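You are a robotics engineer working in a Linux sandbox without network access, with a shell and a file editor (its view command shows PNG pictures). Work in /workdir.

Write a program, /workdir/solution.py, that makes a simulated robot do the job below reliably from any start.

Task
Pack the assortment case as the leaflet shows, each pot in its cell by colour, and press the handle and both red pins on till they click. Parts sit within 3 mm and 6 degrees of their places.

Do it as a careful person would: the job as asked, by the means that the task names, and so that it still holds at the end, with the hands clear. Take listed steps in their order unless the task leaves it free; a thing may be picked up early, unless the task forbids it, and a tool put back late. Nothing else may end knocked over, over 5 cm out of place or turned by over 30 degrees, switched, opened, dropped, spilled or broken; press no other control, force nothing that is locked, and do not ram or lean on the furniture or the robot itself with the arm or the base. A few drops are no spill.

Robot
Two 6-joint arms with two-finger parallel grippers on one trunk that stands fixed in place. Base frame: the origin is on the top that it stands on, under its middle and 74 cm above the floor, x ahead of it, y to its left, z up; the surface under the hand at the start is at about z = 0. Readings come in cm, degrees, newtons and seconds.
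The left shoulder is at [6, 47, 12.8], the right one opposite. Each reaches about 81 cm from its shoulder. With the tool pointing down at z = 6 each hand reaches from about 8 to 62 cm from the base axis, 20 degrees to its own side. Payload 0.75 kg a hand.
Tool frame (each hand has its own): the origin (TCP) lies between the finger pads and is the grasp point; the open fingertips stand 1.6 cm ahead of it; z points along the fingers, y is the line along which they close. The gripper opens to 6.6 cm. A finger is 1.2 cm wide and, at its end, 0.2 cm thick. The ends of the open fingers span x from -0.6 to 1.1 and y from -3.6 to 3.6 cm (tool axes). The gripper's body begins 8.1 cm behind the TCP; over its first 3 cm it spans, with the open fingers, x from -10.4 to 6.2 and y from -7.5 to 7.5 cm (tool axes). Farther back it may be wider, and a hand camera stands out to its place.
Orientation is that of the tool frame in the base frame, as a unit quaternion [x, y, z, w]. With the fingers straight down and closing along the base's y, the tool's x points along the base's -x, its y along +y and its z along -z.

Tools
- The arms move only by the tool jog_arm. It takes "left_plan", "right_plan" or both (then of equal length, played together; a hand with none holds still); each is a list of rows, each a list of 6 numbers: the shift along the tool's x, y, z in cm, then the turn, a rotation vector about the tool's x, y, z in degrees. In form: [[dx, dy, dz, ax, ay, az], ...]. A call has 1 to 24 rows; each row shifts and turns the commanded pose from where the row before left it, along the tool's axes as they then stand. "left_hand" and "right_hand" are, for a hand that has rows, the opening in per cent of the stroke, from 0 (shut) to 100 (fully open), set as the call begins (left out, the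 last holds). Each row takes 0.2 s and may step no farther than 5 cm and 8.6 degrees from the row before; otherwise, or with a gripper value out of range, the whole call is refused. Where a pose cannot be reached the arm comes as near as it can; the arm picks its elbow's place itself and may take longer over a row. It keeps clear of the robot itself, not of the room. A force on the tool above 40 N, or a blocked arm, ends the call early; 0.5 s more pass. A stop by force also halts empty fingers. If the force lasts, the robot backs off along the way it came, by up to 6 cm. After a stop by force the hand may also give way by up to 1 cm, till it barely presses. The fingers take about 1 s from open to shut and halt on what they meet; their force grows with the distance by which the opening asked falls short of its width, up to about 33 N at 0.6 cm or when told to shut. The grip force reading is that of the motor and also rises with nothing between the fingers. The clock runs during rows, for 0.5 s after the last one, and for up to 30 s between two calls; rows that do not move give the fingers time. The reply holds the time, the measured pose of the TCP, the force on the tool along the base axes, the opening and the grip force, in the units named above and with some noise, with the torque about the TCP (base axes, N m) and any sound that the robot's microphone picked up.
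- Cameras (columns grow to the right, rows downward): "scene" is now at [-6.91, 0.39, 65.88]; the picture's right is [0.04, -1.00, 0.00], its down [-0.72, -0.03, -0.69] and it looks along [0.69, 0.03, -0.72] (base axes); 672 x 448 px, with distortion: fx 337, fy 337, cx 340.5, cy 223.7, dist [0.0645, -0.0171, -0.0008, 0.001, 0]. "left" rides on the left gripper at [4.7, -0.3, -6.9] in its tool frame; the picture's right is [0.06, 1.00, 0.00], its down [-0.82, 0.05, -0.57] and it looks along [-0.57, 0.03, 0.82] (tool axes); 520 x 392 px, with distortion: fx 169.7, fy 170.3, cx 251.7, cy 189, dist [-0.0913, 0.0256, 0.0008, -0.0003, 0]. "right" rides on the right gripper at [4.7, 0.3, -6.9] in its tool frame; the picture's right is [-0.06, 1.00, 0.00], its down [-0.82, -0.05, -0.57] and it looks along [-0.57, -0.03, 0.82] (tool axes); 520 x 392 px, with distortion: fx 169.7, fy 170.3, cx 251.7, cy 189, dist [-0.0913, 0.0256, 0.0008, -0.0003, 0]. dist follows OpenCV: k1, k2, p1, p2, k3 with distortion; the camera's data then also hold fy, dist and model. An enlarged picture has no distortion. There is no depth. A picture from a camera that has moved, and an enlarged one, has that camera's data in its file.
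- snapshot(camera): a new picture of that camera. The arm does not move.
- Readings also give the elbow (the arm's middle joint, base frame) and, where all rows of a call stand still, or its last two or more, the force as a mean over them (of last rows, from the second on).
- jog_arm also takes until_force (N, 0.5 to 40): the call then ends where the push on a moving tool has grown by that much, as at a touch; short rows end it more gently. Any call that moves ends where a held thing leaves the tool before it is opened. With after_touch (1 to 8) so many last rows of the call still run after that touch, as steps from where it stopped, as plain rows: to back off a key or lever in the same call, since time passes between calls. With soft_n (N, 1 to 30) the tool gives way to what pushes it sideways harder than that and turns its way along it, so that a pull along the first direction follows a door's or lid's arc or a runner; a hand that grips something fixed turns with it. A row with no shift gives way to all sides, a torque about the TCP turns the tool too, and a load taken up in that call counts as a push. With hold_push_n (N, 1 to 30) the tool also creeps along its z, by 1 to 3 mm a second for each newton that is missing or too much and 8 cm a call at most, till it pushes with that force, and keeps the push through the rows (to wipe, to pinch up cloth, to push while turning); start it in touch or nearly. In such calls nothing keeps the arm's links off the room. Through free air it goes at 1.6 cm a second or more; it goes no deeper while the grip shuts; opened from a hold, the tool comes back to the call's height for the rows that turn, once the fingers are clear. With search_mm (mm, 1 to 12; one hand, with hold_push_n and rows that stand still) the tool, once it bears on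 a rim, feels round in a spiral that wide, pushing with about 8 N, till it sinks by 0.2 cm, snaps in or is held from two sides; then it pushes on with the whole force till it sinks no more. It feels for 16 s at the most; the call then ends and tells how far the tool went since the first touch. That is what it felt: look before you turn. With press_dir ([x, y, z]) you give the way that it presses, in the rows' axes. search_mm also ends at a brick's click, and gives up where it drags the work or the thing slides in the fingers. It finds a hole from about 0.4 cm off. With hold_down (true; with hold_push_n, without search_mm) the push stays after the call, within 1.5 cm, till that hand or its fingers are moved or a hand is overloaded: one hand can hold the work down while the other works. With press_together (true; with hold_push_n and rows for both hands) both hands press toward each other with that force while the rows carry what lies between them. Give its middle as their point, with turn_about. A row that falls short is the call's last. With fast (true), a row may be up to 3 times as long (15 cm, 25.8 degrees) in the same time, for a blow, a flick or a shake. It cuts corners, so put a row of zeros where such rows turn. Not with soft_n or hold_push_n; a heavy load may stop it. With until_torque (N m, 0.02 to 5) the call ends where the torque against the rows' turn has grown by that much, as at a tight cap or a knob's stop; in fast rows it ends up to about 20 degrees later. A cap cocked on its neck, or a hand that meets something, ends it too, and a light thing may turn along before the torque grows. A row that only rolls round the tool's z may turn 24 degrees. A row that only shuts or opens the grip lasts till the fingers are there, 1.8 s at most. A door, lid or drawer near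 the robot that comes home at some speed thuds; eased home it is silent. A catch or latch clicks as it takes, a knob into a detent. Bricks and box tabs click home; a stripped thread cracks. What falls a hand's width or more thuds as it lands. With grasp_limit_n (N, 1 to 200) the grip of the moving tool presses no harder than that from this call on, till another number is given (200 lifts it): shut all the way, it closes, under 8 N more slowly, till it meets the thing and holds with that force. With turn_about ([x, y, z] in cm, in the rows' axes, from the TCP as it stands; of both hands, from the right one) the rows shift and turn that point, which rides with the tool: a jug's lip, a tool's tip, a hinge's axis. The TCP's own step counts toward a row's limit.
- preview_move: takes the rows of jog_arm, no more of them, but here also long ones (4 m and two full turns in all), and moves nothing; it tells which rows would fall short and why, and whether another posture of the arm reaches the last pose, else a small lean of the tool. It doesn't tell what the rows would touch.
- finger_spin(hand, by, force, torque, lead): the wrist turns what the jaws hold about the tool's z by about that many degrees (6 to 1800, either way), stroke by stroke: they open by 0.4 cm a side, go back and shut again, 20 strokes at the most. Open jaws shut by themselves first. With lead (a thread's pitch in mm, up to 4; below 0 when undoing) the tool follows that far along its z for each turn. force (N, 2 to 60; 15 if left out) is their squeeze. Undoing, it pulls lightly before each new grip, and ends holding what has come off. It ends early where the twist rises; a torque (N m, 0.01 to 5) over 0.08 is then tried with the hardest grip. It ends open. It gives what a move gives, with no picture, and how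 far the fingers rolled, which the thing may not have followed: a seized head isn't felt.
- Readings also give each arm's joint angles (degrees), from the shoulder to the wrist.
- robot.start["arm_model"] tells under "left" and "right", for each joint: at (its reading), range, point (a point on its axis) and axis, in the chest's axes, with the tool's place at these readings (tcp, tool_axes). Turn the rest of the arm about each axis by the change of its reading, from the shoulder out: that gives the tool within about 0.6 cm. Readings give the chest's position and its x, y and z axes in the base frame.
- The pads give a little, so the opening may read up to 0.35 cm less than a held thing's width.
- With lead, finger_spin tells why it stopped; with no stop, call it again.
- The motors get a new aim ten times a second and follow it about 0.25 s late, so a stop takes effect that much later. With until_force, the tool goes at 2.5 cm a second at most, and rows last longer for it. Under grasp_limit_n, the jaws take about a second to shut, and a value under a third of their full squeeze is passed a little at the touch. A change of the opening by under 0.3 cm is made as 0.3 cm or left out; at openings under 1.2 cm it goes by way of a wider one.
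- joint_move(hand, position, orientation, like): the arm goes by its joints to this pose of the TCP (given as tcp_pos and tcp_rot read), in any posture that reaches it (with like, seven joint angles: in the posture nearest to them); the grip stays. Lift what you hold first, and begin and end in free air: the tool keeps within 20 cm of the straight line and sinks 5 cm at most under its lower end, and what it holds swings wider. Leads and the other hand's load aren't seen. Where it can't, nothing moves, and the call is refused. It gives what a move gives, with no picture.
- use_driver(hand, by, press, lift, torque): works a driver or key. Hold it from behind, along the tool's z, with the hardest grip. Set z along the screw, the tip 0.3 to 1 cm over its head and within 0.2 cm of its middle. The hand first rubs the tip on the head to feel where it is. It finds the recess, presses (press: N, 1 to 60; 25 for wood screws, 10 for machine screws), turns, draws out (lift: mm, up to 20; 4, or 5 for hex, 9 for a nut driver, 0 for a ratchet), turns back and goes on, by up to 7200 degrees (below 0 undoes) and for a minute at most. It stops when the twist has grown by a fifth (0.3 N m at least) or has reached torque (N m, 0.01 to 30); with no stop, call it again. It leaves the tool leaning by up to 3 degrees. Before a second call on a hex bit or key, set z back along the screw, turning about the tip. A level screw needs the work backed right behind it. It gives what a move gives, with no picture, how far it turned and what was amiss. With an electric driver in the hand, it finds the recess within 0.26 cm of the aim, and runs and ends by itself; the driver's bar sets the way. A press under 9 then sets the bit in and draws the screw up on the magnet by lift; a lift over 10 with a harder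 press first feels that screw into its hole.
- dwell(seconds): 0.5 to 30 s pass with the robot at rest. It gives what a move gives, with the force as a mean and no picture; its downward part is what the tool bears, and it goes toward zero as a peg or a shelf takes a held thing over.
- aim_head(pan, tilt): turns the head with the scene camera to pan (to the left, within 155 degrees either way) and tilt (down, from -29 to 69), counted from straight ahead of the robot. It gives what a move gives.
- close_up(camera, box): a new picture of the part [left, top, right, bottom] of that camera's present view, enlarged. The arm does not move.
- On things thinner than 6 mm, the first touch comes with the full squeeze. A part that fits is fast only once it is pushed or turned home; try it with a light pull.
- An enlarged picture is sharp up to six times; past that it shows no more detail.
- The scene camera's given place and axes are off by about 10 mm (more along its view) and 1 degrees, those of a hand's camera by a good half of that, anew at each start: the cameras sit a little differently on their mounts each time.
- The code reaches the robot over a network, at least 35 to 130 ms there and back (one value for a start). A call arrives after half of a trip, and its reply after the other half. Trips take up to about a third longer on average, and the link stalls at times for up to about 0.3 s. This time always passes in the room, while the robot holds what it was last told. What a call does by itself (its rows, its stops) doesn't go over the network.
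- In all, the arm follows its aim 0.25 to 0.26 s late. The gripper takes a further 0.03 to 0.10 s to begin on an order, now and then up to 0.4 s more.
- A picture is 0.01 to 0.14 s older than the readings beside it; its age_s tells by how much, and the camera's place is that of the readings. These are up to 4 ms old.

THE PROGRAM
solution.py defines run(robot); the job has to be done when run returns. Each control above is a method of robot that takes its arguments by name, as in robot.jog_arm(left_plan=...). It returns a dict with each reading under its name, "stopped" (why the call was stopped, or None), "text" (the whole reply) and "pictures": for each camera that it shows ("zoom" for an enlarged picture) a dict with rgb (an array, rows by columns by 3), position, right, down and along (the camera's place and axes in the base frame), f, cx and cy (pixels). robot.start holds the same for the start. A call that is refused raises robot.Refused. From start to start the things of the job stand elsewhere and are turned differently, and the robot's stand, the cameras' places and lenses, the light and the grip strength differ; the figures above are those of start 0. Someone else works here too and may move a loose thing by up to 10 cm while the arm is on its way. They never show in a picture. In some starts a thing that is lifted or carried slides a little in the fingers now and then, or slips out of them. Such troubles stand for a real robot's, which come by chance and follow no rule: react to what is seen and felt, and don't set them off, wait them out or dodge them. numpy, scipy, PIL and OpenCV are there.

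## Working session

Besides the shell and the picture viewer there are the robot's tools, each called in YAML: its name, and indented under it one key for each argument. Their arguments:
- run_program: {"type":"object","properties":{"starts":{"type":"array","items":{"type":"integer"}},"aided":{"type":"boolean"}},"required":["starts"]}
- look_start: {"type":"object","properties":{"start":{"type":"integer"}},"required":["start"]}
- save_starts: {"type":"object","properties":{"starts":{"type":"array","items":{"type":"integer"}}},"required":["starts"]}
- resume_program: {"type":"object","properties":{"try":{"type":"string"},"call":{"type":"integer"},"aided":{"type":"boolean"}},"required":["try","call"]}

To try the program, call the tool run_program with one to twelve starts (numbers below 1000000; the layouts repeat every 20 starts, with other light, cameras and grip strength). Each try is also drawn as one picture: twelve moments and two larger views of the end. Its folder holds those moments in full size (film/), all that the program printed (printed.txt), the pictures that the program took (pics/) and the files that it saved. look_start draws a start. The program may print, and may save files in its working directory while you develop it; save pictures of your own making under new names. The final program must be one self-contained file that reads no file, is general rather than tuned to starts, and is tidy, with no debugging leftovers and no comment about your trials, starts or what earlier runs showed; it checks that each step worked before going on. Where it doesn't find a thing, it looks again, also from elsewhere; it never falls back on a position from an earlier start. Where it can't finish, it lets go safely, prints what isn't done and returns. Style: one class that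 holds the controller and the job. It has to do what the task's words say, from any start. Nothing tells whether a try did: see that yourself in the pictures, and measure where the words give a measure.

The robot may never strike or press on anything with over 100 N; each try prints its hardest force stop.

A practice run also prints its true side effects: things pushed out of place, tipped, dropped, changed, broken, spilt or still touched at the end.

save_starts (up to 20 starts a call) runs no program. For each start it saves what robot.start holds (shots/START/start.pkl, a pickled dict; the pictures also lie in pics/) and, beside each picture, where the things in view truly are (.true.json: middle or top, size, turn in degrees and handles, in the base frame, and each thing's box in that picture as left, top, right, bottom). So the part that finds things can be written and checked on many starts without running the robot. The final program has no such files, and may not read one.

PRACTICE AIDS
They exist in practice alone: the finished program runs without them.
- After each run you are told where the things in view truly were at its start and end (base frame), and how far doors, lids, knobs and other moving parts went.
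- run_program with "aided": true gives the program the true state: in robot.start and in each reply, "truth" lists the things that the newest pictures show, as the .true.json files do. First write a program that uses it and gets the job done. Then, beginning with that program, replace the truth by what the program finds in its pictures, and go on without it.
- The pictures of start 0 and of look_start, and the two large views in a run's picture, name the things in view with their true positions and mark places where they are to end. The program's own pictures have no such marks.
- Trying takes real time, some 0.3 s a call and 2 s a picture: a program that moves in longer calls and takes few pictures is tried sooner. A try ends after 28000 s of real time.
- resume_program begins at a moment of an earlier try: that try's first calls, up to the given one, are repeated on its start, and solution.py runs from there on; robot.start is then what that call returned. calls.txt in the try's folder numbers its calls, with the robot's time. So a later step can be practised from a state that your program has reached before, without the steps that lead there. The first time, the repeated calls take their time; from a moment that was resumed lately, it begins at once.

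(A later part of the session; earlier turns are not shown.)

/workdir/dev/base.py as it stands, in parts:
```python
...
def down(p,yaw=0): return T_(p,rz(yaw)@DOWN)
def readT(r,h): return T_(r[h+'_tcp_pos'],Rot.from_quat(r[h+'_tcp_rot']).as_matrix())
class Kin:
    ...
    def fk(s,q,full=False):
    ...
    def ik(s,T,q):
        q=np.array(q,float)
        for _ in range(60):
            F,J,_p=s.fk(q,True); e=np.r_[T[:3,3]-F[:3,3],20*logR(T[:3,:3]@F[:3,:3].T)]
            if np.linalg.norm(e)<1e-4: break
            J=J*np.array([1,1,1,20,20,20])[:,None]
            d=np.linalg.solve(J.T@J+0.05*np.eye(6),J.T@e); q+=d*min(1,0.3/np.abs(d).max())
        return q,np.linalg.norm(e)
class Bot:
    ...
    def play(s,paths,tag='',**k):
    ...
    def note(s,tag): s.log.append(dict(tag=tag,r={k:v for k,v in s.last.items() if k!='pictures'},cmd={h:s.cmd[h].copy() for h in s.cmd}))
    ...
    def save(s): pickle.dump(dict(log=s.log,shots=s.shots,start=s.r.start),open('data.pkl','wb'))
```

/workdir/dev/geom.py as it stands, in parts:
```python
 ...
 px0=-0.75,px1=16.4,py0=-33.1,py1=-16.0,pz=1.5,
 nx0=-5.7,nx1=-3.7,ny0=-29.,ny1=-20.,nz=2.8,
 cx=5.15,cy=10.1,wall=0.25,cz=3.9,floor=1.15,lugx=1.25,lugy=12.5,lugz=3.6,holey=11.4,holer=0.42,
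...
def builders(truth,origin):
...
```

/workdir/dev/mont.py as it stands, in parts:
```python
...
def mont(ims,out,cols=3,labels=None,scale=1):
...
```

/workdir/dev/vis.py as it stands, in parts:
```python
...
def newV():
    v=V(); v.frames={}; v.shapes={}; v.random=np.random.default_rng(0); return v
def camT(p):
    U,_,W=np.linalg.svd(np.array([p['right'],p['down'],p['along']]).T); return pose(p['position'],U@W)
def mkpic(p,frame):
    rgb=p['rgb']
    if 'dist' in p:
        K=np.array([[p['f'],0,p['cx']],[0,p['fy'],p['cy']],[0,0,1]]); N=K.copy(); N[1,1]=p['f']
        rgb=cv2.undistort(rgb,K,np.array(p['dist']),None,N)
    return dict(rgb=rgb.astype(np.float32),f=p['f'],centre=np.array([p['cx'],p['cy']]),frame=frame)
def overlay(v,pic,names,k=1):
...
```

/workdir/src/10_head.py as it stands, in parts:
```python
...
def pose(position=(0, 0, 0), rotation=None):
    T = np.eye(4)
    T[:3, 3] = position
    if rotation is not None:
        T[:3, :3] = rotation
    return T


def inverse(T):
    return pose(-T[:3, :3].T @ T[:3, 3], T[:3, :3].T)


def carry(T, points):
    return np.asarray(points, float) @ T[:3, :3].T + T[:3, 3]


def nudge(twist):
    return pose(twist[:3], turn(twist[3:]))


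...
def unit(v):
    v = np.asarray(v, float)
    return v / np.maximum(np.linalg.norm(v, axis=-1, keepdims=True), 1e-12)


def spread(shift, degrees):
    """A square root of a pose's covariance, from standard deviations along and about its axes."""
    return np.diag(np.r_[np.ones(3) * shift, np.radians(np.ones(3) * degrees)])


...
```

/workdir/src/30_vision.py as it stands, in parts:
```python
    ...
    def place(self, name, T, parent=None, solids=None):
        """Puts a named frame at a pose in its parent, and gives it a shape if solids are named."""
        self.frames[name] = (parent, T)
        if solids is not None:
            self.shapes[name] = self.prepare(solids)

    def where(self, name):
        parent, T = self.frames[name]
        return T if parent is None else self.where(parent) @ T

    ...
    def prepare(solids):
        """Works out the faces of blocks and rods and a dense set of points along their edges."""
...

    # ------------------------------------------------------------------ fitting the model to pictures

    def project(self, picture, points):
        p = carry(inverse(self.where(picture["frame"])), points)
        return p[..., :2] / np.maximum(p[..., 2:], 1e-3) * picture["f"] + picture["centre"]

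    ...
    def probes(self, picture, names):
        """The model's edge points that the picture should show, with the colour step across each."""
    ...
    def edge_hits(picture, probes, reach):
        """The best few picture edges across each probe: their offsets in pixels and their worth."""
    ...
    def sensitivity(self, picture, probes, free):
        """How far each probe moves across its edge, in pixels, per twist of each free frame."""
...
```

View /tmp/a.png

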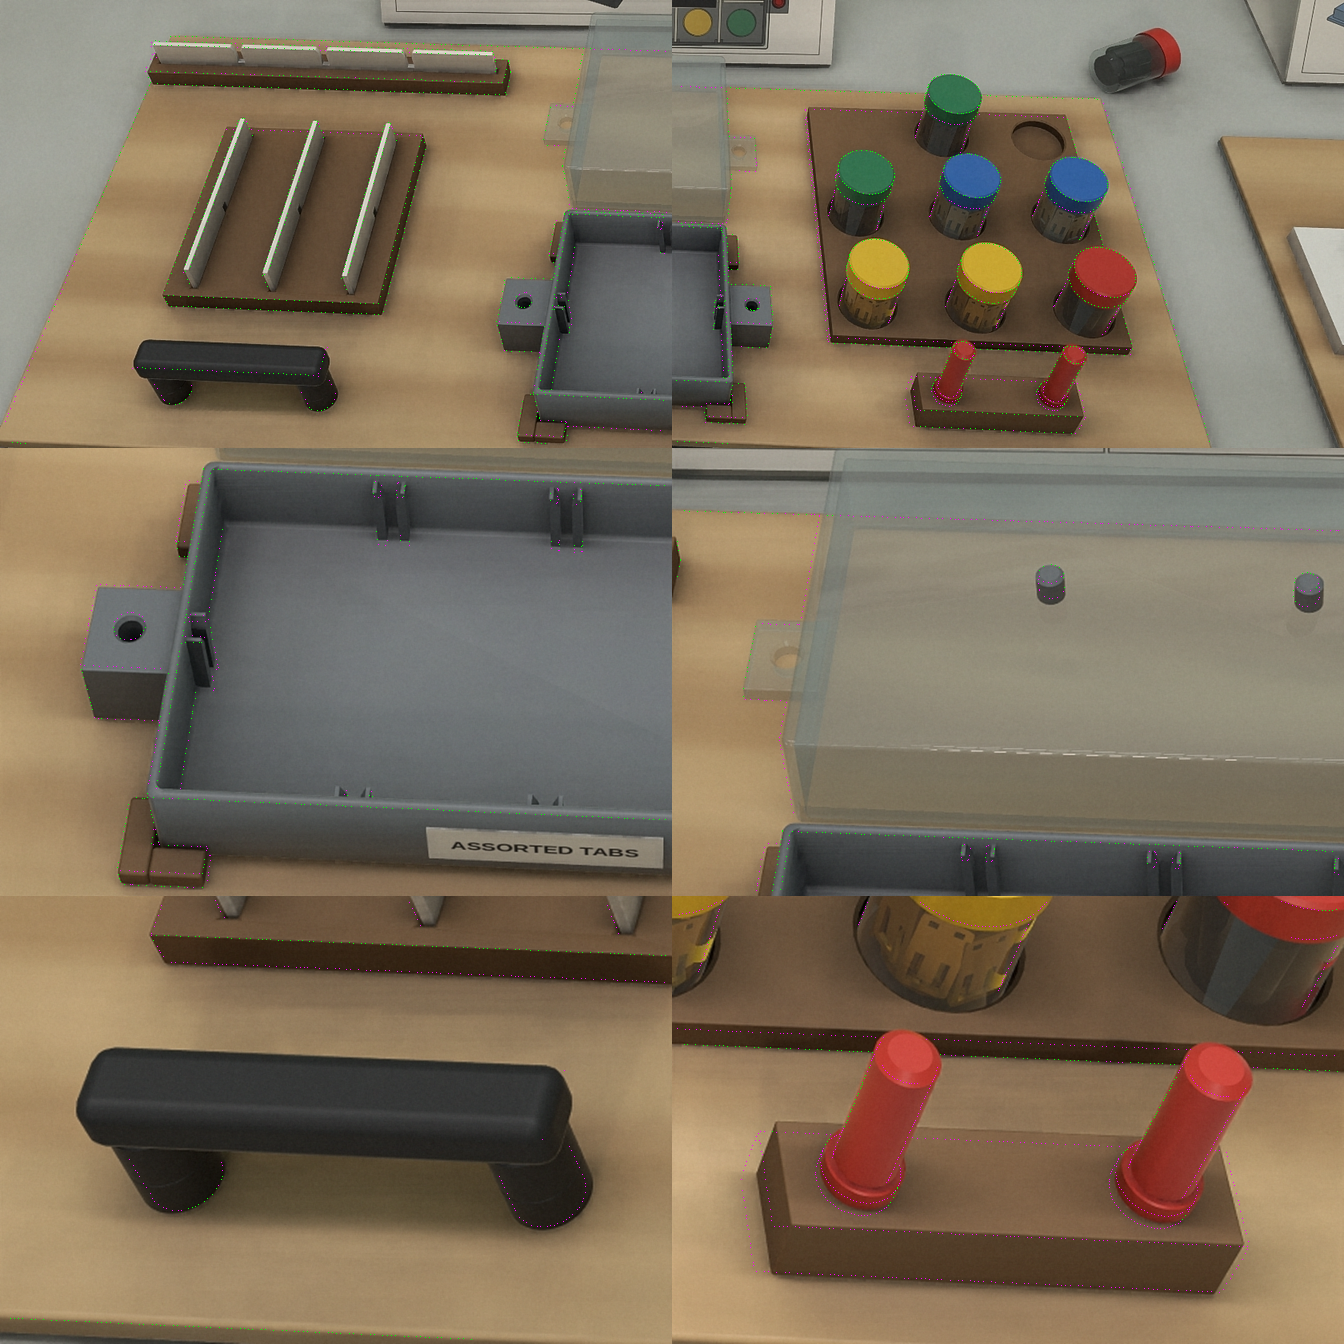

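```bash
cd /workdir/dev; cat >> geom.py <<'E'
def dpoints(P,s0,s1):
    k,a=s0[0],s0[1]; d=s1[1]-a
    if not np.abs(d).max(): return np.zeros_like(P)
    if k=='rod':
        r=unit(np.c_[P[:,:2]-a[:2],0*P[:,0]]); t=(P[:,2]-a[2])/(a[3]-a[2])
        return np.r_[d[:2],0]+r*d[4]+np.outer(d[2]*(1-t)+d[3]*t,Z)
    best=np.full(len(P),1e9); out=np.zeros_like(P)
    for i in range(8):
        for b in(1,2,4):
            if i&b: continue
            e=a[i|b]-a[i]; t=np.clip((P-a[i])@e/(e@e),0,1); dist=np.linalg.norm(P-a[i]-np.outer(t,e),axis=1)
            m=dist<best; best[m]=dist[m]; out[m]=(np.outer(1-t,d[i])+np.outer(t,d[i|b]))[m]
    return out
def ba_rows(v,pic,names,B,g,keys,free,reach):
    pr=v.probes(pic,names)
    if not len(pr['solid']): return None
    J,scale=v.sensitivity(pic,pr,free)
    o,w=v.edge_hits(pic,pr,np.maximum(3,reach*scale))
    JG=np.zeros((len(o),len(keys))); L=list(v.shapes)
    for n in names:
        m=pr['solid']//1000==L.index(n)
        if not m.any(): continue
        T=v.where(n); P=carry(inverse(T),pr['points']); s0=sorted(B[n][0](g),key=lambda s:s[0])
        for j,k in enumerate(keys):
            s1=sorted(B[n][0]({**g,k:g[k]+1e-3}),key=lambda s:s[0])
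            for i in range(len(s0)):
                if np.abs(s0[i][1]-s1[i][1]).max()==0: continue
                mm=m&(pr['solid']%1000==i)
                if mm.any():
                    dP=dpoints(P[mm],s0[i],s1[i])@T[:3,:3].T
                    JG[mm,j]=((v.project(pic,pr['points'][mm]+dP)-v.project(pic,pr['points'][mm]))*pr['normals'][mm]).sum(1)*1e3
    wd=np.hypot(.8,reach*.3*scale)
    b=w*np.exp(-.5*(o/wd[:,None])**2); tot=b.sum(1)+1e-9
    _,st,cn=np.unique(pr['stretch'],return_inverse=True,return_counts=True)
    W=tot/(tot+.15)/(1+cn[st]*(.15+(.02*scale)**2))/.4
    k=b.argmax(1)
    return J,JG,o[np.arange(len(o)),k],W
def ba(v,items,B,g,keys,priors,reaches,gsig=.5):
    """items: (pic,names,free frames,setup); priors: frame->(T0,root)"""
    fr=list(priors); n=6*len(fr)+len(keys); g0=dict(g)
    for reach in reaches:
        for nme in B: v.shapes[nme]=v.prepare(B[nme][0](g))
        H=np.zeros((n,n)); r=np.zeros(n); ss=sw=0
        for i,f in enumerate(fr):
            I=np.linalg.inv(priors[f][1]@priors[f][1].T+1e-12*np.eye(6)); H[6*i:6*i+6,6*i:6*i+6]+=I; r[6*i:6*i+6]-=I@gap(priors[f][0],v.frames[f][1])
        for j,k in enumerate(keys): H[6*len(fr)+j,6*len(fr)+j]+=1/gsig**2; r[6*len(fr)+j]+=(g0[k]-g[k])/gsig**2
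        for pic,names,free,setup in items:
            if setup: setup()
            x=ba_rows(v,pic,names,B,g,keys,free,reach)
            if x is None: continue
            J,JG,o,W=x; idx=np.r_[np.concatenate([np.arange(6)+6*fr.index(f) for f in free]),6*len(fr)+np.arange(len(keys))].astype(int)
            A=np.c_[J,JG]; H[np.ix_(idx,idx)]+=(A.T*W)@A; r[idx]+=A.T@(W*o); ss+=W@o**2; sw+=W.sum()
        d=np.linalg.solve(H,r)
        for i,f in enumerate(fr): v.frames[f]=(v.frames[f][0],v.frames[f][1]@nudge(d[6*i:6*i+6]))
        for j,k in enumerate(keys): g[k]+=d[6*len(fr)+j]
        print('rms px',round((ss/sw)**.5,2),'w',round(sw))
    sd=np.sqrt(np.diag(np.linalg.inv(H)))[6*len(fr):]
    for nme in B: v.shapes[nme]=v.prepare(B[nme][0](g))
    print(' '.join(f'{k}={g[k]:.3f}({s:.2f})' for k,s in zip(keys,sd)))
F=dict(z0=1.6,xa0=-.6,xb0=.6,yi0=0.,yo0=.2,xa1=-1.,xb1=1.,yi1=0.,yo1=1.9,zb=-2.)
def finger(g,s):
    V_=np.array([[g[x+k],s*g[y+k],z] for x in('xa','xb') for y in(('yi','yo') if s>0 else('yo','yi')) for k,z in(('1',g['zb']),('0',g['z0']))])
    return [('block',V_,'black',0.)]
MOUNT={'left':pose([4.74,-.28,-6.83],np.array([[.06,1,0],[-.82,.05,-.57],[-.57,.03,.82]]).T),'right':pose([4.7,.36,-6.87],np.array([[-.06,1,0],[-.82,-.05,-.57],[-.57,-.03,.82]]).T)}
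def readT(r,h): return pose(r[h+'_tcp_pos'],Rotation.from_quat(r[h+'_tcp_rot']).as_matrix())
for h in HANDS:
    Ms=[inverse(readT(s,h))@camT(s['pictures'][h]) for s in (pickle.load(open(f'/workdir/shots/{i}/start.pkl','rb')) for i in range(20))]
    MOUNT[h]=pose(np.mean([M[:3,3] for M in Ms],0),Rotation.from_matrix([M[:3,:3] for M in Ms]).mean().as_matrix())
E
cat > t2.py <<'E'
from geom import *
v=newV(); g=dict(F)
v.place('bg',pose(),None,[box((-500,500),(-500,500),(60,61),'table'),box((-61,-60),(-500,500),(-500,500),'table')])
B={'fa':(lambda g:finger(g,-1),),'fb':(lambda g:finger(g,1),)}
def setw(w):
    v.frames['fa']=(None,pose([0,-w/2,0])); v.frames['fb']=(None,pose([0,w/2,0]))
for n in B: v.place(n,pose(),None,B[n][0](g))
items=[];pri={}
d=pickle.load(open(glob.glob('/workdir/runs/004*/data.pkl')[0],'rb'))['shots']
for i in range(20):
    s=pickle.load(open(f'/workdir/shots/{i}/start.pkl','rb'))
    for h in HANDS:
        f=f'{h}{i}'; v.place(f,MOUNT[h]); pic=mkpic(s['pictures'][h],f); setw(6.6)
        q=v.fit([pic],['fa','fb'],{f:spread(.6,.5)},40)[1]
        pri[f]=(MOUNT[h],spread(.6,.55)); items.append((pic,['fa','fb'],[f],lambda:setw(6.6)))
for k in(30,32,34,26,36):
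    s=d[k]; f=s['cam']+'0'; w=s['r'][s['cam']+'_grip_width']
    items.append((mkpic(s['pic'],f),['fa','fb'],[f],lambda w=w:setw(w)))
ims=[]
for k in (0,7,12,19,40,42):
    items[k][3](); ims.append(overlay(v,items[k][0],['fa','fb']))
mont(ims,'/tmp/a.png',3)
E
python3 t2.py
```

```text
(no output)
```

View /tmp/a.png

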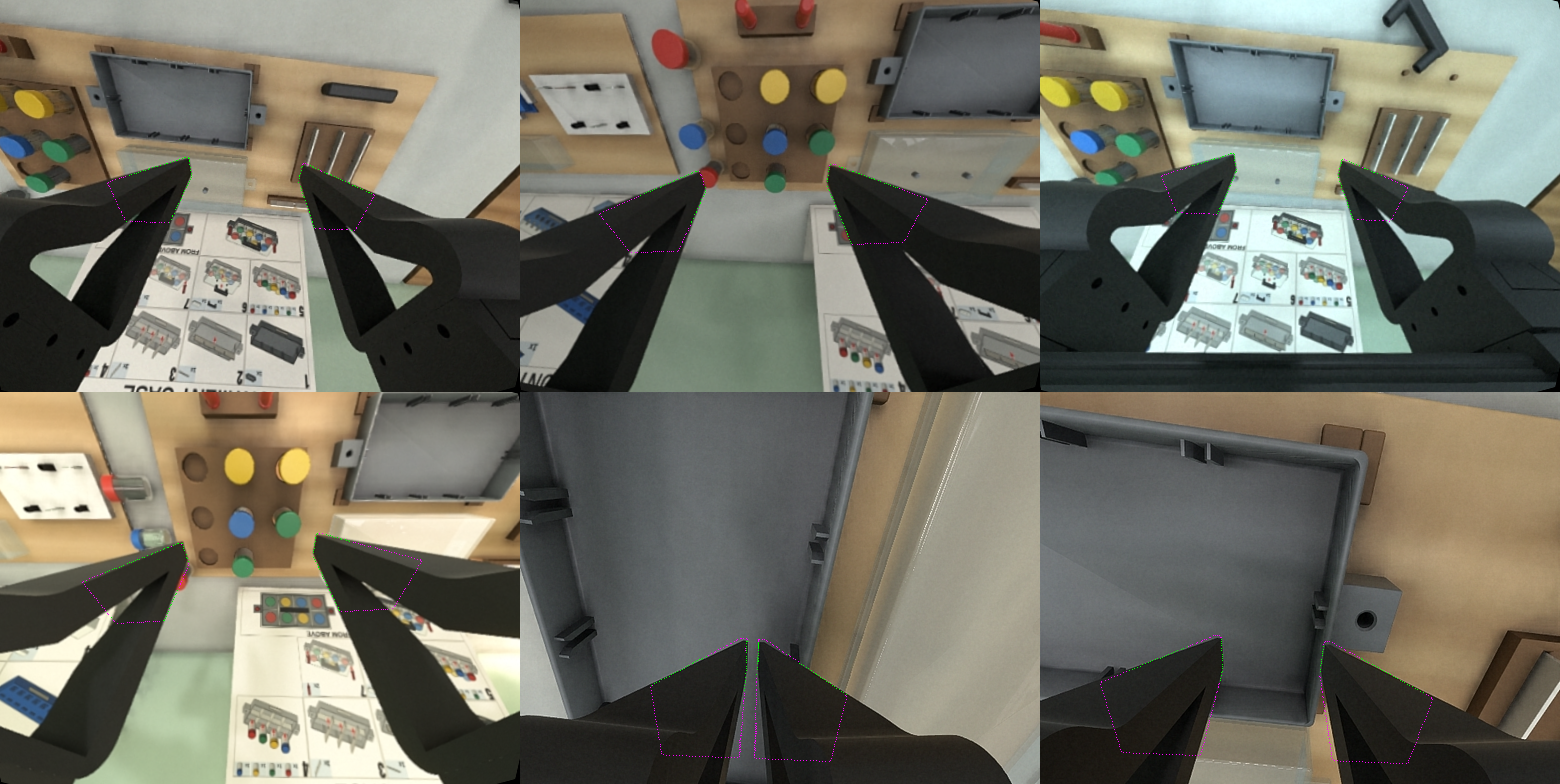

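```bash
cd /workdir/dev; cat >> t2.py <<'E'
ba(v,items,B,g,['xa0','xb0','yi0','yo0','xa1','xb1','yi1','yo1','z0'],pri,[.3,.2,.2,.15,.1,.1,.1,.1],.3)
D=np.array([gap(pose(pri[f][0][:3,3]),pose(v.where(f)[:3,3]))[:3] for f in pri]); print(D.mean(0),D.std(0)); print(D[:4], np.linalg.norm(D,axis=1).round(1))
print(np.degrees(np.array([gap(pri[f][0],v.where(f))[3:] for f in pri]).std(0)))
ims=[]
for k in (0,7,12,19,40,42):
    items[k][3](); ims.append(overlay(v,items[k][0],['fa','fb']))
mont(ims,'/tmp/a.png',3)
pickle.dump({h:v.where(h+'0') for h in HANDS},open('/tmp/mount0.pkl','wb'))
for h in HANDS: print(MOUNT[h].round(4).tolist())
E
python3 t2.py
```

```text
rms px 1.48 w 2104
rms px 0.8 w 1870
rms px 0.65 w 1782
rms px 0.52 w 1843
rms px 0.46 w 1792
rms px 0.44 w 1845
rms px 0.41 w 1714
rms px 0.43 w 1821
xa0=-0.198(0.08) xb0=0.783(0.08) yi0=-0.014(0.01) yo0=0.146(0.02) xa1=-1.235(0.08) xb1=1.186(0.08) yi1=0.266(0.01) yo1=2.034(0.02) z0=0.900(0.02)
[-0.06 -0.   -0.6 ] [0.43 0.33 0.65]
[[ 0.62  0.28 -0.94]
 [-0.63 -0.36 -0.55]
 [-0.81  0.69 -0.25]
 [-0.64 -0.07 -0.05]] [1.2 0.9 1.1 0.6 0.7 1.2 1.4 0.3 1.2 1.  0.4 0.8 1.9 1.3 0.7 0.2 0.5 0.5 1.6 0.9 0.7 0.5 0.4 1.4 0.8 1.6 2.  1.2 1.  0.5 0.8 0.7 1.2 1.  0.8 1.4 0.6 0.9 1.1 1. ]
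[0.37 0.17 0.37]
[[0.0601, -0.8164, -0.5744, 4.742], [0.9982, 0.0494, 0.0342, -0.2757], [0.0004, -0.5754, 0.8179, -6.8216], [0.0, 0.0, 0.0, 1.0]]
[[-0.0601, -0.8165, -0.5742, 4.7052], [0.9982, -0.0492, -0.0345, 0.3646], [-0.0, -0.5752, 0.818, -6.8756], [0.0, 0.0, 0.0, 1.0]]
```

```bash
cd /workdir/dev; python3 - <<'E'
s=open('geom.py').read()
s=s.replace("    return [('block',V_,'black',0.)]","    return [('block',V_,'black',0.),wedge(s,(-1.7,-1.3,1.3,.15,2.05),(-3.8,-1.9,1.7,.3,3.9),'blind'),wedge(s,(-3.8,-1.9,1.7,.3,3.9),(-8.1,-2.2,1.9,.4,4.3),'blind')]")
s=s.replace("def finger(g,s):","def wedge(s,a,b,m): return ('block',np.array([[e[i],s*e[j],e[0]] for i in(1,2) for j in(3,4) for e in(a,b)]),m,0.)\ndef finger(g,s):")
s=s.replace("F=dict(z0=1.6,xa0=-.6,xb0=.6,yi0=0.,yo0=.2,xa1=-1.,xb1=1.,yi1=0.,yo1=1.9,zb=-2.)","F=dict(z0=1.6,xa0=-.45,xb0=.55,yi0=0.,yo0=.15,xa1=-1.2,xb1=1.2,yi1=0.25,yo1=2.0,zb=-2.)")
open('geom.py','w').write(s)
E
python3 t2.py
```

```text
rms px 0.88 w 1357
rms px 0.42 w 1380
rms px 0.38 w 1413
rms px 0.34 w 1409
rms px 0.31 w 1403
rms px 0.24 w 1176
rms px 0.33 w 1255
rms px 0.26 w 1252
xa0=-0.195(0.08) xb0=0.792(0.08) yi0=-0.004(0.01) yo0=0.142(0.02) xa1=-1.353(0.10) xb1=1.485(0.08) yi1=0.302(0.03) yo1=1.506(0.04) z0=1.307(0.05)
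[-0.06  0.   -0.17] [0.4  0.33 0.62]
[[ 0.34  0.31 -0.88]
 [-0.54 -0.35 -0.11]
 [-0.75  0.71  0.19]
 [-0.59 -0.07  0.39]] [1.  0.7 1.1 0.7 0.4 0.9 1.  0.6 0.9 0.6 0.7 1.1 0.5 0.9 0.5 0.4 0.3 0.2 1.2 0.9 0.9 0.5 0.6 1.1 0.5 1.3 1.6 0.7 0.7 0.8 0.5 0.5 0.8 0.7 1.  1.4 0.4 0.7 0.8 0.6]
[0.22 0.1  0.36]
[[0.0601, -0.8164, -0.5744, 4.742], [0.9982, 0.0494, 0.0342, -0.2757], [0.0004, -0.5754, 0.8179, -6.8216], [0.0, 0.0, 0.0, 1.0]]
[[-0.0601, -0.8165, -0.5742, 4.7052], [0.9982, -0.0492, -0.0345, 0.3646], [-0.0, -0.5752, 0.818, -6.8756], [0.0, 0.0, 0.0, 1.0]]
```

View /tmp/a.png

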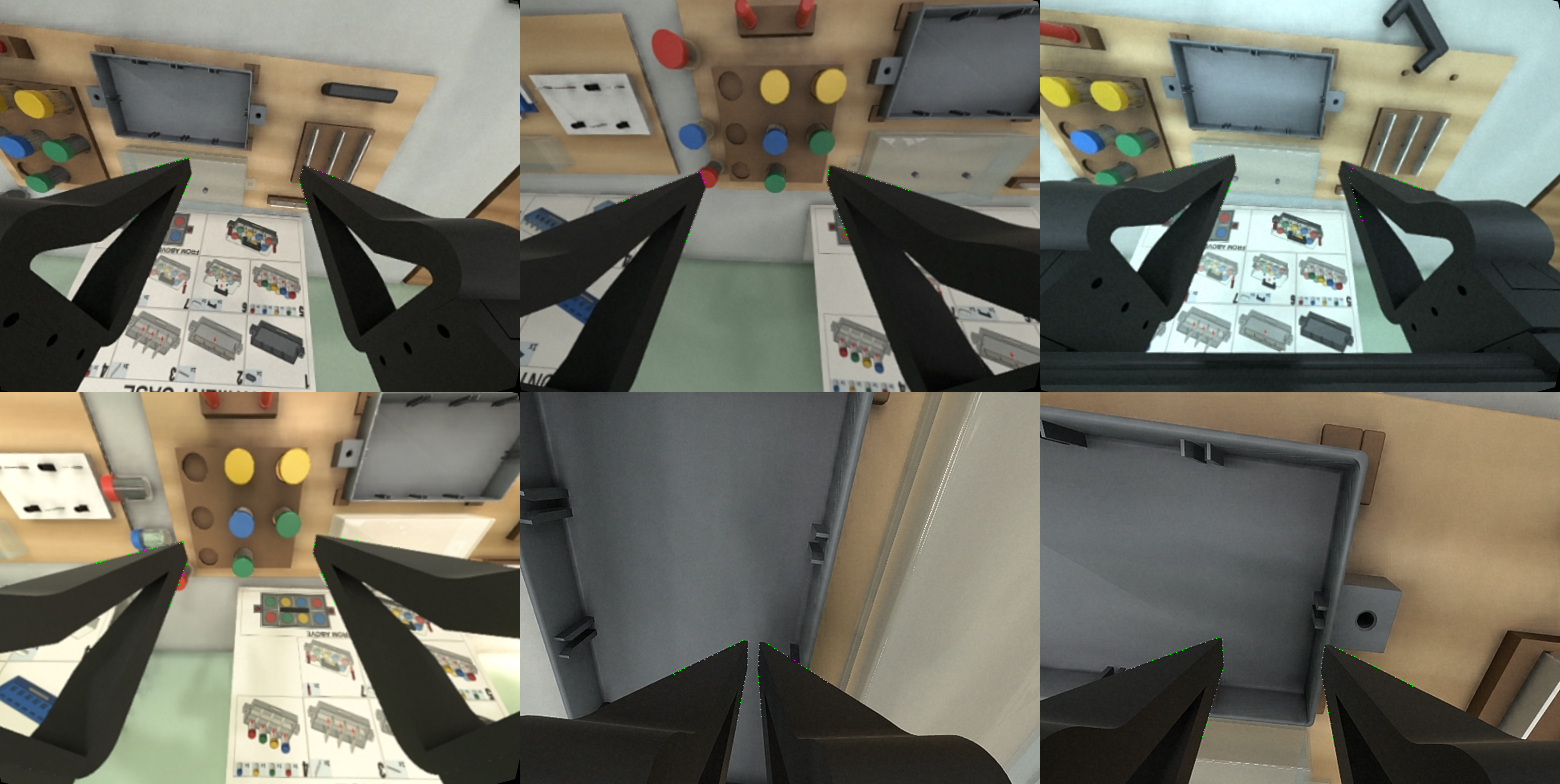

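```bash
cd /workdir/dev; python3 - <<'E'
s=open('geom.py').read()
s=s.replace("F=dict(z0=1.6,xa0=-.45,xb0=.55,yi0=0.,yo0=.15,xa1=-1.2,xb1=1.2,yi1=0.25,yo1=2.0,zb=-2.)","F=dict(z0=1.5,xa0=-.2,xb0=.8,yi0=0.,yo0=.15,xa1=-1.3,xb1=1.3,yi1=0.28,yo1=1.8,zb=-2.)")
s=s.replace("nx0=-5.7,nx1=-3.7,ny0=-29.,ny1=-20.,nz=2.8","nx0=-5.75,nx1=-3.75,ny0=-28.8,ny1=-20.25,nz=2.8")
open('geom.py','w').write(s)
E
cat > t3.py <<'E'
from geom import *
truth=json.load(open('/workdir/shots/0/pics/000_scene.true.json'))['things']
O=np.array([31.2,3,0]); v=newV(); B=builders(truth,O); g=dict(G)
for n,(f,T) in B.items(): v.place(n,T,None,f(g))
names=[n for n in B if n!='table']
M0=pickle.load(open('/tmp/mount0.pkl','rb'))
def setf(h,f,w):
    for n,s in(('fa',-1),('fb',1)): v.frames[n]=(f,inverse(M0[h])@pose([0,s*w/2,0])) if f else (None,pose([0,0,-50]))
for n,s in(('fa',-1),('fb',1)): v.place(n,pose([0,0,-50]),None,[(k,a,'blind',r) for k,a,m,r in finger({**F,'z0':1.7,'xb0':.95,'xa0':-.35,'yo0':.3,'yi0':-.05,'yo1':2.2},s)])
items=[];pri={}
for n in (8,9,10,11,12,13,14,15,16):
    p=json.load(open(f'/workdir/runs/002_start0/pics/{n:03d}_zoom.json')); p['rgb']=cv2.imread(f'/workdir/runs/002_start0/pics/{n:03d}_zoom.png')[:,:,::-1].copy()
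    items.append((mkpic(p,'scene'),names,['scene'],lambda:setf('left',None,0)))
T=pose(-O)@camT(p); v.place('scene',T); pri['scene']=(T,spread(3,5))
v.fit([i[0] for i in items[:3]],names,{'scene':spread(1.2,1.)},40)
d=pickle.load(open(glob.glob('/workdir/runs/004*/data.pkl')[0],'rb'))['shots']
ims=[]; out=[]
for k,s in enumerate(d):
    h=s['cam']
    if h=='scene': continue
    f='%s%.1f'%(h,s['r']['t']); w=s['r'][h+'_grip_width']; pic=mkpic(s['pic'],f)
    if f not in v.frames:
        T=pose(-O)@camT(s['pic'])@inverse(MOUNT[h])@M0[h]; v.place(f,T); setf(h,f,w); pri[f]=(T,spread(3,10))
        t=time.time(); q=v.fit([pic],names,{f:spread(.8,3.5)},60)[1]
        Tt=v.where(f)@inverse(M0[h]); Tr=T@inverse(M0[h])
        print(k,s['tag'].ljust(10),h[0],'%.1fs'%(time.time()-t),'match %.2f'%(sum(b for a,b in q.values())/sum(b/a for a,b in q.values() if a>0)),sum(b for a,b in q.values()),Tt[:3,3]-Tr[:3,3],Rotation.from_matrix(Tt[:3,:3]@Tr[:3,:3].T).as_rotvec(degrees=True))
        ims.append(overlay(v,pic,names))
    items.append((pic,names,[f],lambda h=h,f=f,w=w:setf(h,f,w)))
mont(ims[:9],'/tmp/a.png',3)
if len(sys.argv)>1:
    ba(v,items,B,g,[k for k in G if k not in('lp','dummy')],pri,[.3,.2,.15,.1,.1,.07])
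    pickle.dump(g,open('/tmp/g.pkl','wb'))
    ims=[]
    for k in (10,12,15,19,25,31,33,39,45): items[k][3](); ims.append(overlay(v,items[k][0],names))
    mont(ims,'/tmp/a.png',3)
E
time python3 t3.py
```

```text
0 handle     l 0.1s match 0.76 467 [-0.43 -0.47 -0.04] [-2.59  1.05  3.5 ]
2 pins       r 0.1s match 0.69 551 [ 0.27  0.65 -0.07] [-1.07 -3.36  1.39]
4 handle     l 0.1s match 0.79 467 [-0.36 -0.37 -0.13] [-2.6   0.88  4.03]
7 pins       r 0.1s match 0.64 542 [ 0.2   0.68 -0.12] [-1.07 -3.53  1.55]
9 short      l 0.1s match 0.80 411 [-0.26 -0.23 -0.2 ] [-2.93  0.31  3.93]
11 pots       r 0.1s match 0.62 390 [ 0.17  0.51 -0.17] [-2.   -2.83  1.4 ]
13 short90    l 0.1s match 0.74 700 [-0.   -0.27 -0.16] [-3.03  1.6   3.92]
15 pots90     r 0.2s match 0.60 624 [ 0.2   0.42 -0.26] [-1.56 -2.88  1.46]
17 long90     l 0.1s match 0.78 696 [-0.08 -0.15 -0.31] [-3.38  1.02  3.65]
19 long0      l 0.1s match 0.69 359 [-0.03 -0.17 -0.32] [-3.15  0.83  3.39]
21 lid        l 0.1s match 0.65 344 [ 0.08 -0.33  0.7 ] [-3.71  0.64  1.93]
23 case       l 0.1s match 0.70 627 [-0.24 -0.14 -0.13] [-2.17  2.33  2.81]
25 caselow    l 0.1s match 0.64 336 [-0.22 -0.19 -0.14] [-2.13  2.27  3.2 ]
27 case90     l 0.2s match 0.68 546 [-0.26 -0.17 -0.09] [-2.46  1.92  3.28]
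29 case90shut l 0.1s match 0.64 223 [-0.33 -0.15 -0.07] [-2.33  1.12  3.36]
31 caseL      l 0.1s match 0.78 595 [-0.26 -0.25 -0.11] [-2.06  2.34  3.54]
33 caseL50    l 0.1s match 0.74 533 [-0.24 -0.25 -0.13] [-2.17  2.38  3.6 ]
35 caseR      r 0.1s match 0.44 241 [-0.04  0.79 -0.09] [-0.65 -2.96  1.02]
37 caseR90    r 0.1s match 0.61 378 [-0.17  0.75 -0.31] [ 0.03 -3.7   0.37]
40 caseR0     r 0.1s match 0.53 248 [-0.1   0.74 -0.34] [-0.05 -2.35  0.36]
real	0m4.123s
user	0m4.237s
sys	0m0.312s
```

```bash
cd /workdir/dev; time python3 t3.py ba | tail -7
```

```text
rms px 1.26 w 18638
rms px 0.76 w 19012
rms px 0.66 w 18886
rms px 0.61 w 18585
rms px 0.6 w 18560
rms px 0.58 w 18350
bx0=-7.182(0.00) bx1=18.743(0.01) by0=-35.977(0.01) by1=35.944(0.01) lx0=14.926(0.00) lx1=16.727(0.01) ly0=15.268(0.01) ly1=35.751(0.02) lz=1.972(0.01) sx0=0.417(0.00) sx1=11.221(0.01) sy0=19.011(0.00) sy1=30.006(0.00) sz=1.998(0.01) px0=-0.767(0.00) px1=16.418(0.01) py0=-32.918(0.01) py1=-16.125(0.00) pz=1.786(0.01) nx0=-5.783(0.00) nx1=-3.602(0.01) ny0=-28.757(0.01) ny1=-20.274(0.01) nz=3.005(0.01) cx=5.193(0.00) cy=10.082(0.00) wall=0.286(0.00) cz=3.921(0.00) floor=1.162(0.02) lugx=1.293(0.00) lugy=12.498(0.00) lugz=3.329(0.01) holey=11.391(0.00) holer=0.330(0.00) kx0=5.296(0.01) kx1=6.089(0.00) ky0=10.176(0.01) ky1=10.981(0.00) kxs=3.879(0.01) kys=8.791(0.01) kz=1.534(0.01) ribg=0.323(0.00) ribt=0.119(0.00) ribd=0.386(0.00) ribz=3.620(0.01) pitch=4.910(0.00) capr=1.643(0.00) capz=3.704(0.01) jarr=1.384(0.01) hl=4.431(0.01) hw=0.764(0.00) hb=2.186(0.05) hy=3.603(0.00) hr=0.779(0.00) pinr=0.587(0.00) colr=0.749(0.00) col0=1.908(0.01) col1=2.370(0.02) lidx=5.541(0.00) lidy=10.432(0.00) lidz=3.600(0.01) pegr=0.396(0.00) tabx=1.277(0.01) tabz=0.539(0.01)
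real	0m22.671s
user	0m40.225s
sys	0m0.298s
```

View /tmp/a.png

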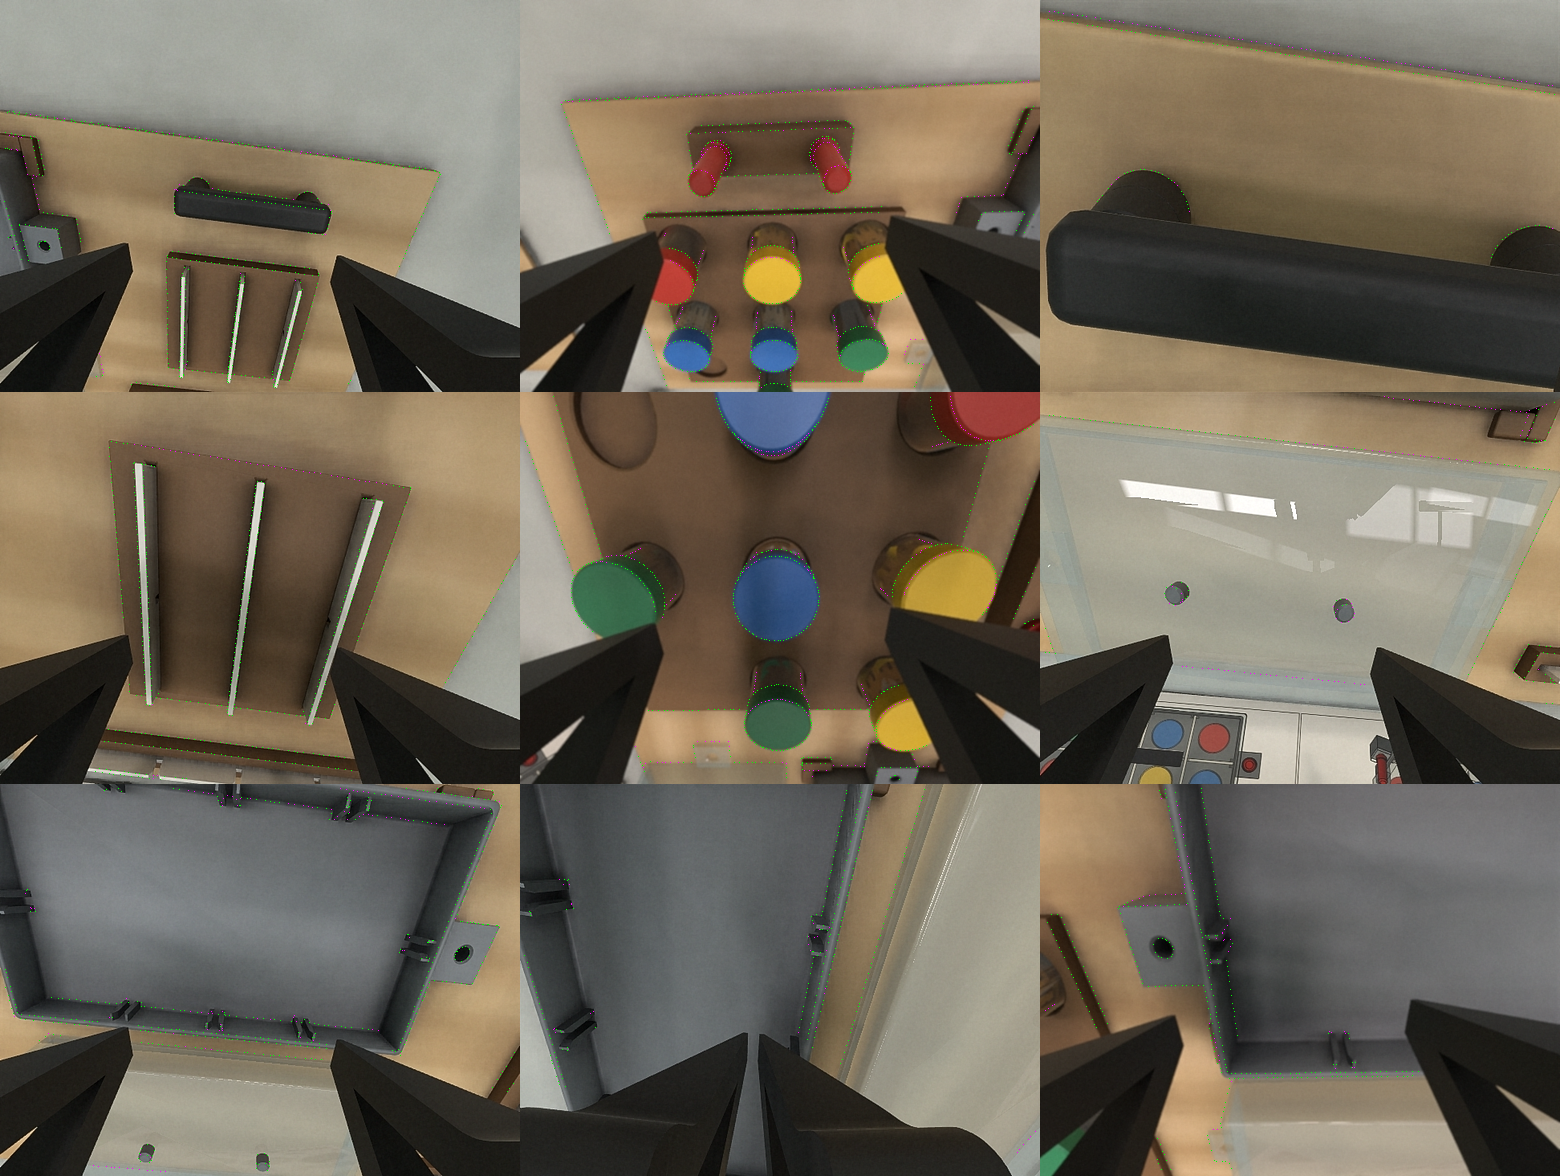

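```bash
cd /workdir/dev; python3 - <<'E'
import re
s=open('geom.py').read()
new='''G=dict(bx0=-7.2,bx1=18.8,by0=-36.,by1=36.,
 lx0=14.9,lx1=16.7,ly0=15.25,ly1=35.75,lz=2.0,
 sx0=0.4,sx1=11.2,sy0=19.,sy1=30.,sz=2.0,
 px0=-0.8,px1=16.4,py0=-32.9,py1=-16.1,pz=1.8,
 nx0=-5.8,nx1=-3.6,ny0=-28.75,ny1=-20.25,nz=3.0,
 cx=5.2,cy=10.1,wall=0.28,cz=3.9,floor=1.15,lugx=1.3,lugy=12.5,lugz=3.3,holey=11.4,holer=0.33,
 kx0=5.3,kx1=6.1,ky0=10.2,ky1=11.0,kxs=3.9,kys=8.8,kz=1.5,
 ribg=0.3,ribt=0.15,ribd=0.4,ribz=3.6,pitch=4.9,
 capr=1.65,capz=3.7,jarr=1.5,
 hl=4.5,hw=0.8,hb=2.2,hy=3.6,hr=0.78,
 pinr=0.6,colr=0.75,col0=1.9,col1=2.35,
 lidx=5.55,lidy=10.45,lidz=3.6,pegr=0.4,tabx=1.3,tabz=0.5,
 lp=0.,dummy=0)
S='''
s=re.sub(r'G=dict\(.*?\nS=',new,s,flags=re.S,count=1)
open('geom.py','w').write(s)
E
python3 - <<'E'
import sys,glob; sys.path.insert(0,'/workdir/dev')
from base import *
np.set_printoptions(suppress=True,precision=2,linewidth=200)
d=pickle.load(open(glob.glob('/workdir/runs/004*/data.pkl')[0],'rb'))
for h in('left','right'):
    k=Kin(d['start'],h); prev=None
    for L in d['log']:
        r=L['r']; q=np.radians(np.array(r[h+'_joint angles'])[k.k]); T=readT(r,h)
        qc,_=k.ik(L['cmd'][h],q); qr,_=k.ik(T,q)
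        if prev is not None and np.abs(qc-prev).max()>1e-3:
            print(h[0],'fk-read',(k.fk(q)[:3,3]-T[:3,3]),'qr-q',np.degrees(qr-q),'lag',np.degrees(qc-qr),'moved',np.degrees(qc-prev).round(0))
        prev=qc
E
```

```text
l fk-read [ 0.   -0.02 -0.02] qr-q [-0.03 -0.04  0.01  0.02  0.03 -0.07] lag [-0.41 -0.85  1.28  0.12 -1.48 -0.22] moved [ -8. -24.  44.  -0. -21.  -9.]
l fk-read [-0.01  0.   -0.  ] qr-q [ 0.03  0.05 -0.06 -0.06  0.07  0.04] lag [-0.37  0.26  1.47  0.2  -2.05 -0.24] moved [ -0.   5.   7.   0. -12.  -0.]
l fk-read [ 0.   -0.01 -0.02] qr-q [ 0.02 -0.03  0.01 -0.05  0.01  0.04] lag [-0.28  0.55 -0.41  0.18 -1.18 -0.25] moved [-12.  15. -19.  -0.   4. -12.]
l fk-read [0.01 0.04 0.01] qr-q [ 0.08  0.07 -0.08 -0.03  0.07  0.01] lag [ 0.31 -0.87  1.15 -0.01 -1.8  -0.34] moved [  1.  -1.   2.  -0.  -1. -89.]
l fk-read [ 0.    0.05 -0.  ] qr-q [ 0.08  0.01 -0.02 -0.05 -0.01  0.15] lag [-0.37 -0.23  0.36  0.01 -1.47 -0.37] moved [ -8.  14. -21.  -0.   7.  -8.]
l fk-read [ 0.01 -0.01  0.02] qr-q [ 0.02 -0.02  0.07 -0.06 -0.07 -0.04] lag [-0.36 -0.04  0.09  0.09 -1.59  0.76] moved [-1.  2. -3.  0.  1. 89.]
l fk-read [ 0.01 -0.04  0.02] qr-q [-0.05 -0.01  0.05  0.02  0.03 -0.07] lag [-0.07 -0.89 -0.33 -0.1  -1.1   0.41] moved [12. -1. -7.  0.  7. 12.]
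l fk-read [0.03 0.04 0.02] qr-q [ 0.04 -0.34  0.71  0.02 -0.45 -0.02] lag [ 0.59  0.09 -0.71 -0.08 -1.19  1.03] moved [ 13.  36. -60.   0.  24.  13.]
l fk-read [0.   0.01 0.03] qr-q [ 0.03  0.08 -0.08 -0.05  0.06 -0.09] lag [ 0.57  0.88 -3.19 -0.01  0.08  1.14] moved [  8. -22.  38.   0. -15.   8.]
l fk-read [-0.02  0.02 -0.07] qr-q [-0.07 -0.04 -0.08  0.16  0.05 -0.01] lag [ 0.67  2.06 -2.9  -0.22  0.14  1.06] moved [ -0.   2.   8.   0. -10.  -0.]
l fk-read [-0.02  0.05 -0.03] qr-q [ 0.01  0.1  -0.23  0.03  0.12  0.11] lag [ 0.61  1.05 -4.17 -0.15  0.59  0.48] moved [  0.  -1.  -2.  -0.   3. -90.]
l fk-read [-0.   -0.03 -0.  ] qr-q [-0.05 -0.04  0.06  0.07 -0.   -0.  ] lag [ 0.32  1.   -2.4  -0.03 -0.47  1.02] moved [ -3. -14.  24.   0. -10.  87.]
l fk-read [-0.04  0.01  0.  ] qr-q [-0.01  0.07 -0.08 -0.02  0.02 -0.06] lag [ 0.7   0.8  -0.13  0.06 -1.64  0.8 ] moved [-11. -27.  26.  -0.   2. -11.]
r fk-read [-0.01  0.01 -0.04] qr-q [-0.06 -0.01 -0.06  0.07  0.1  -0.11] lag [ 0.56 -0.33  0.53 -0.13 -1.49  1.05] moved [  1. -10.  37.   0. -27.   1.]
r fk-read [0.02 0.02 0.05] qr-q [-0.03  0.07  0.03  0.06  0.04  0.01] lag [-0.22  0.74  0.46 -0.12 -1.59  0.28] moved [-1.  3.  2.  0. -6. -1.]
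r fk-read [-0.03  0.01 -0.01] qr-q [-0.05 -0.02  0.02  0.01 -0.08 -0.1 ] lag [ 0.14  0.31 -0.11 -0.18 -1.36  0.53] moved [-12.  15. -20.  -0.   5. -12.]
r fk-read [-0.02  0.   -0.  ] qr-q [-0.02  0.02 -0.04  0.01  0.01 -0.02] lag [ 0.13 -0.25  0.46  0.05 -1.47  0.19] moved [  0.  -0.   0.  -0.  -0. -90.]
r fk-read [-0.01  0.02 -0.02] qr-q [-0.05 -0.05  0.01 -0.01 -0.   -0.01] lag [ 0.42 -0.88  1.54 -0.16 -1.37  1.82] moved [ -5. -38.  33.   0.   5.  85.]
r fk-read [-0.    0.05 -0.02] qr-q [-0.03 -0.02 -0.01 -0.03  0.13  0.02] lag [ 0.45  0.22 -0.32 -0.03 -1.37  1.14] moved [ 21.  34. -32.   0.  -1.  21.]
r fk-read [ 0.04  0.02 -0.03] qr-q [ 0.   -0.03 -0.01  0.07  0.12  0.07] lag [ 0.37  0.27 -0.76 -0.03 -1.16  0.94] moved [  5.  24. -25.   0.   2.   5.]
r fk-read [0.04 0.04 0.02] qr-q [-0.04 -0.11  0.25  0.15 -0.07 -0.02] lag [ 0.17 -0.12 -0.72 -0.27 -0.87  0.01] moved [  4.  17. -30.  -0.  14. -86.]
r fk-read [ 0.    0.01 -0.01] qr-q [ 0.02 -0.07  0.12 -0.06 -0.08 -0.1 ] lag [ 0.1  -0.56 -0.5   0.   -0.38  0.67] moved [-0.  0. -0.  0. -0. 90.]
```

```bash
cd /workdir; cat > solution.py <<'E'
import sys; sys.path.insert(0,'/workdir/dev')
from base import *
def run(robot):
    b=Bot(robot); H=('left','right'); rng=np.random.default_rng(0)
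    P={'left':down([31,16,14]),'right':down([31,-14,14])}
    for h in H:
        b.last=robot.joint_move(hand=h,position=list(P[h][:3,3]),orientation=list(Rot.from_matrix(P[h][:3,:3]).as_quat())); b.cmd[h]=P[h]; b.note('jm')
    q0={h:b.kin[h].ik(P[h],b.q(h))[0] for h in H}
    def to(dqs,tag): b.play({h:[b.kin[h].fk(q0[h]+np.radians(d)) for d in dqs] for h in H},tag)
    sg=np.array([1,-1,1,1,1,1.])
    for a in list(np.arange(0,2.01,.1))+list(np.arange(1.9,-2.01,-.1))+list(np.arange(-1.9,0.01,.1)):
        to([a*sg]*3,'ramp')
    for i in range(16):
        to([rng.uniform(-1.5,1.5,6)]*2,'away')
        to([np.zeros(6)]*3,'plain')
    for name,A,n,hold in(('d1',.8,8,1),('d2',.8,16,1),('d3',.7,10,2)):
        for i in range(10):
            to([rng.uniform(-1.5,1.5,6)]*2,'away')
            to([sg*A*(1-k/n)*(-1)**k for k in range(n) for _ in range(hold)]+[np.zeros(6)]*3,name)
    b.save()
E
```

```text
(no output)
```

run_program:
  starts: [1]

```text
start 1: the program ran to its end; ended at 295 s after 175 calls; force stops 0; side effects: none; picture: runs/005_start1/film.png
truly, at the start (base frame, cm): long divider middle [47.0, 28.5, 2.3], turned -90.0 degrees; short divider middle [37.0, 31.5, 2.3], turned 0.0 degrees; short divider middle [37.0, 27.5, 2.3], turned 0.0 degrees; short divider middle [37.0, 23.5, 2.3], turned 0.0 degrees; blue-lidded pot middle [39.0, -21.5, 3.6], turned -90.0 degrees; yellow-lidded pot middle [32.6, -15.3, 3.6], turned -90.0 degrees; green-lidded pot middle [45.4, -21.5, 3.6], turned -90.0 degrees; red-lidded pot middle [32.6, -27.7, 3.6], turned -90.0 degrees; red-lidded pot middle [54.0, -31.7, 1.6], turned 79.0 degrees; blue-lidded pot middle [39.0, -27.7, 3.6], turned -90.0 degrees; yellow-lidded pot middle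 [32.6, -21.5, 3.6], turned -90.0 degrees; green-lidded pot middle [39.0, -15.3, 3.6], turned -90.0 degrees; clear case lid middle [44.0, 3.0, 3.2], turned -90.0 degrees; black case handle middle [26.6, 35.5, 1.7], turned 142.0 degrees; red locking pin middle [26.5, -18.7, 4.4], turned -90.0 degrees; red locking pin middle [26.5, -24.3, 4.4], turned -90.0 degrees
truly, at the end (base frame, cm): long divider middle [47.0, 28.5, 2.3], turned -90.0 degrees; short divider middle [37.0, 31.5, 2.3], turned 0.0 degrees; short divider middle [37.0, 27.5, 2.3], turned 0.0 degrees; short divider middle [37.0, 23.5, 2.3], turned 0.0 degrees; blue-lidded pot middle [39.0, -21.5, 3.6], turned -90.0 degrees; yellow-lidded pot middle [32.6, -15.3, 3.6], turned -90.0 degrees; green-lidded pot middle [45.4, -21.5, 3.6], turned -90.0 degrees; red-lidded pot middle [32.6, -27.7, 3.6], turned -90.0 degrees; red-lidded pot middle [54.0, -31.7, 1.6], turned 79.0 degrees; blue-lidded pot middle [39.0, -27.7, 3.6], turned -90.0 degrees; yellow-lidded pot middle [32.6, -21.5, 3.6], turned -90.0 degrees; green-lidded pot middle [39.0, -15.3, 3.6], turned -90.0 degrees; clear case lid middle [44.0, 3.0, 3.2], turned -90.0 degrees; black case handle middle [26.6, 35.5, 1.7], turned 142.0 degrees; red locking pin middle [26.5, -18.7, 4.4], turned -90.0 degrees; red locking pin middle [26.5, -24.3, 4.4], turned -90.0 degrees
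```

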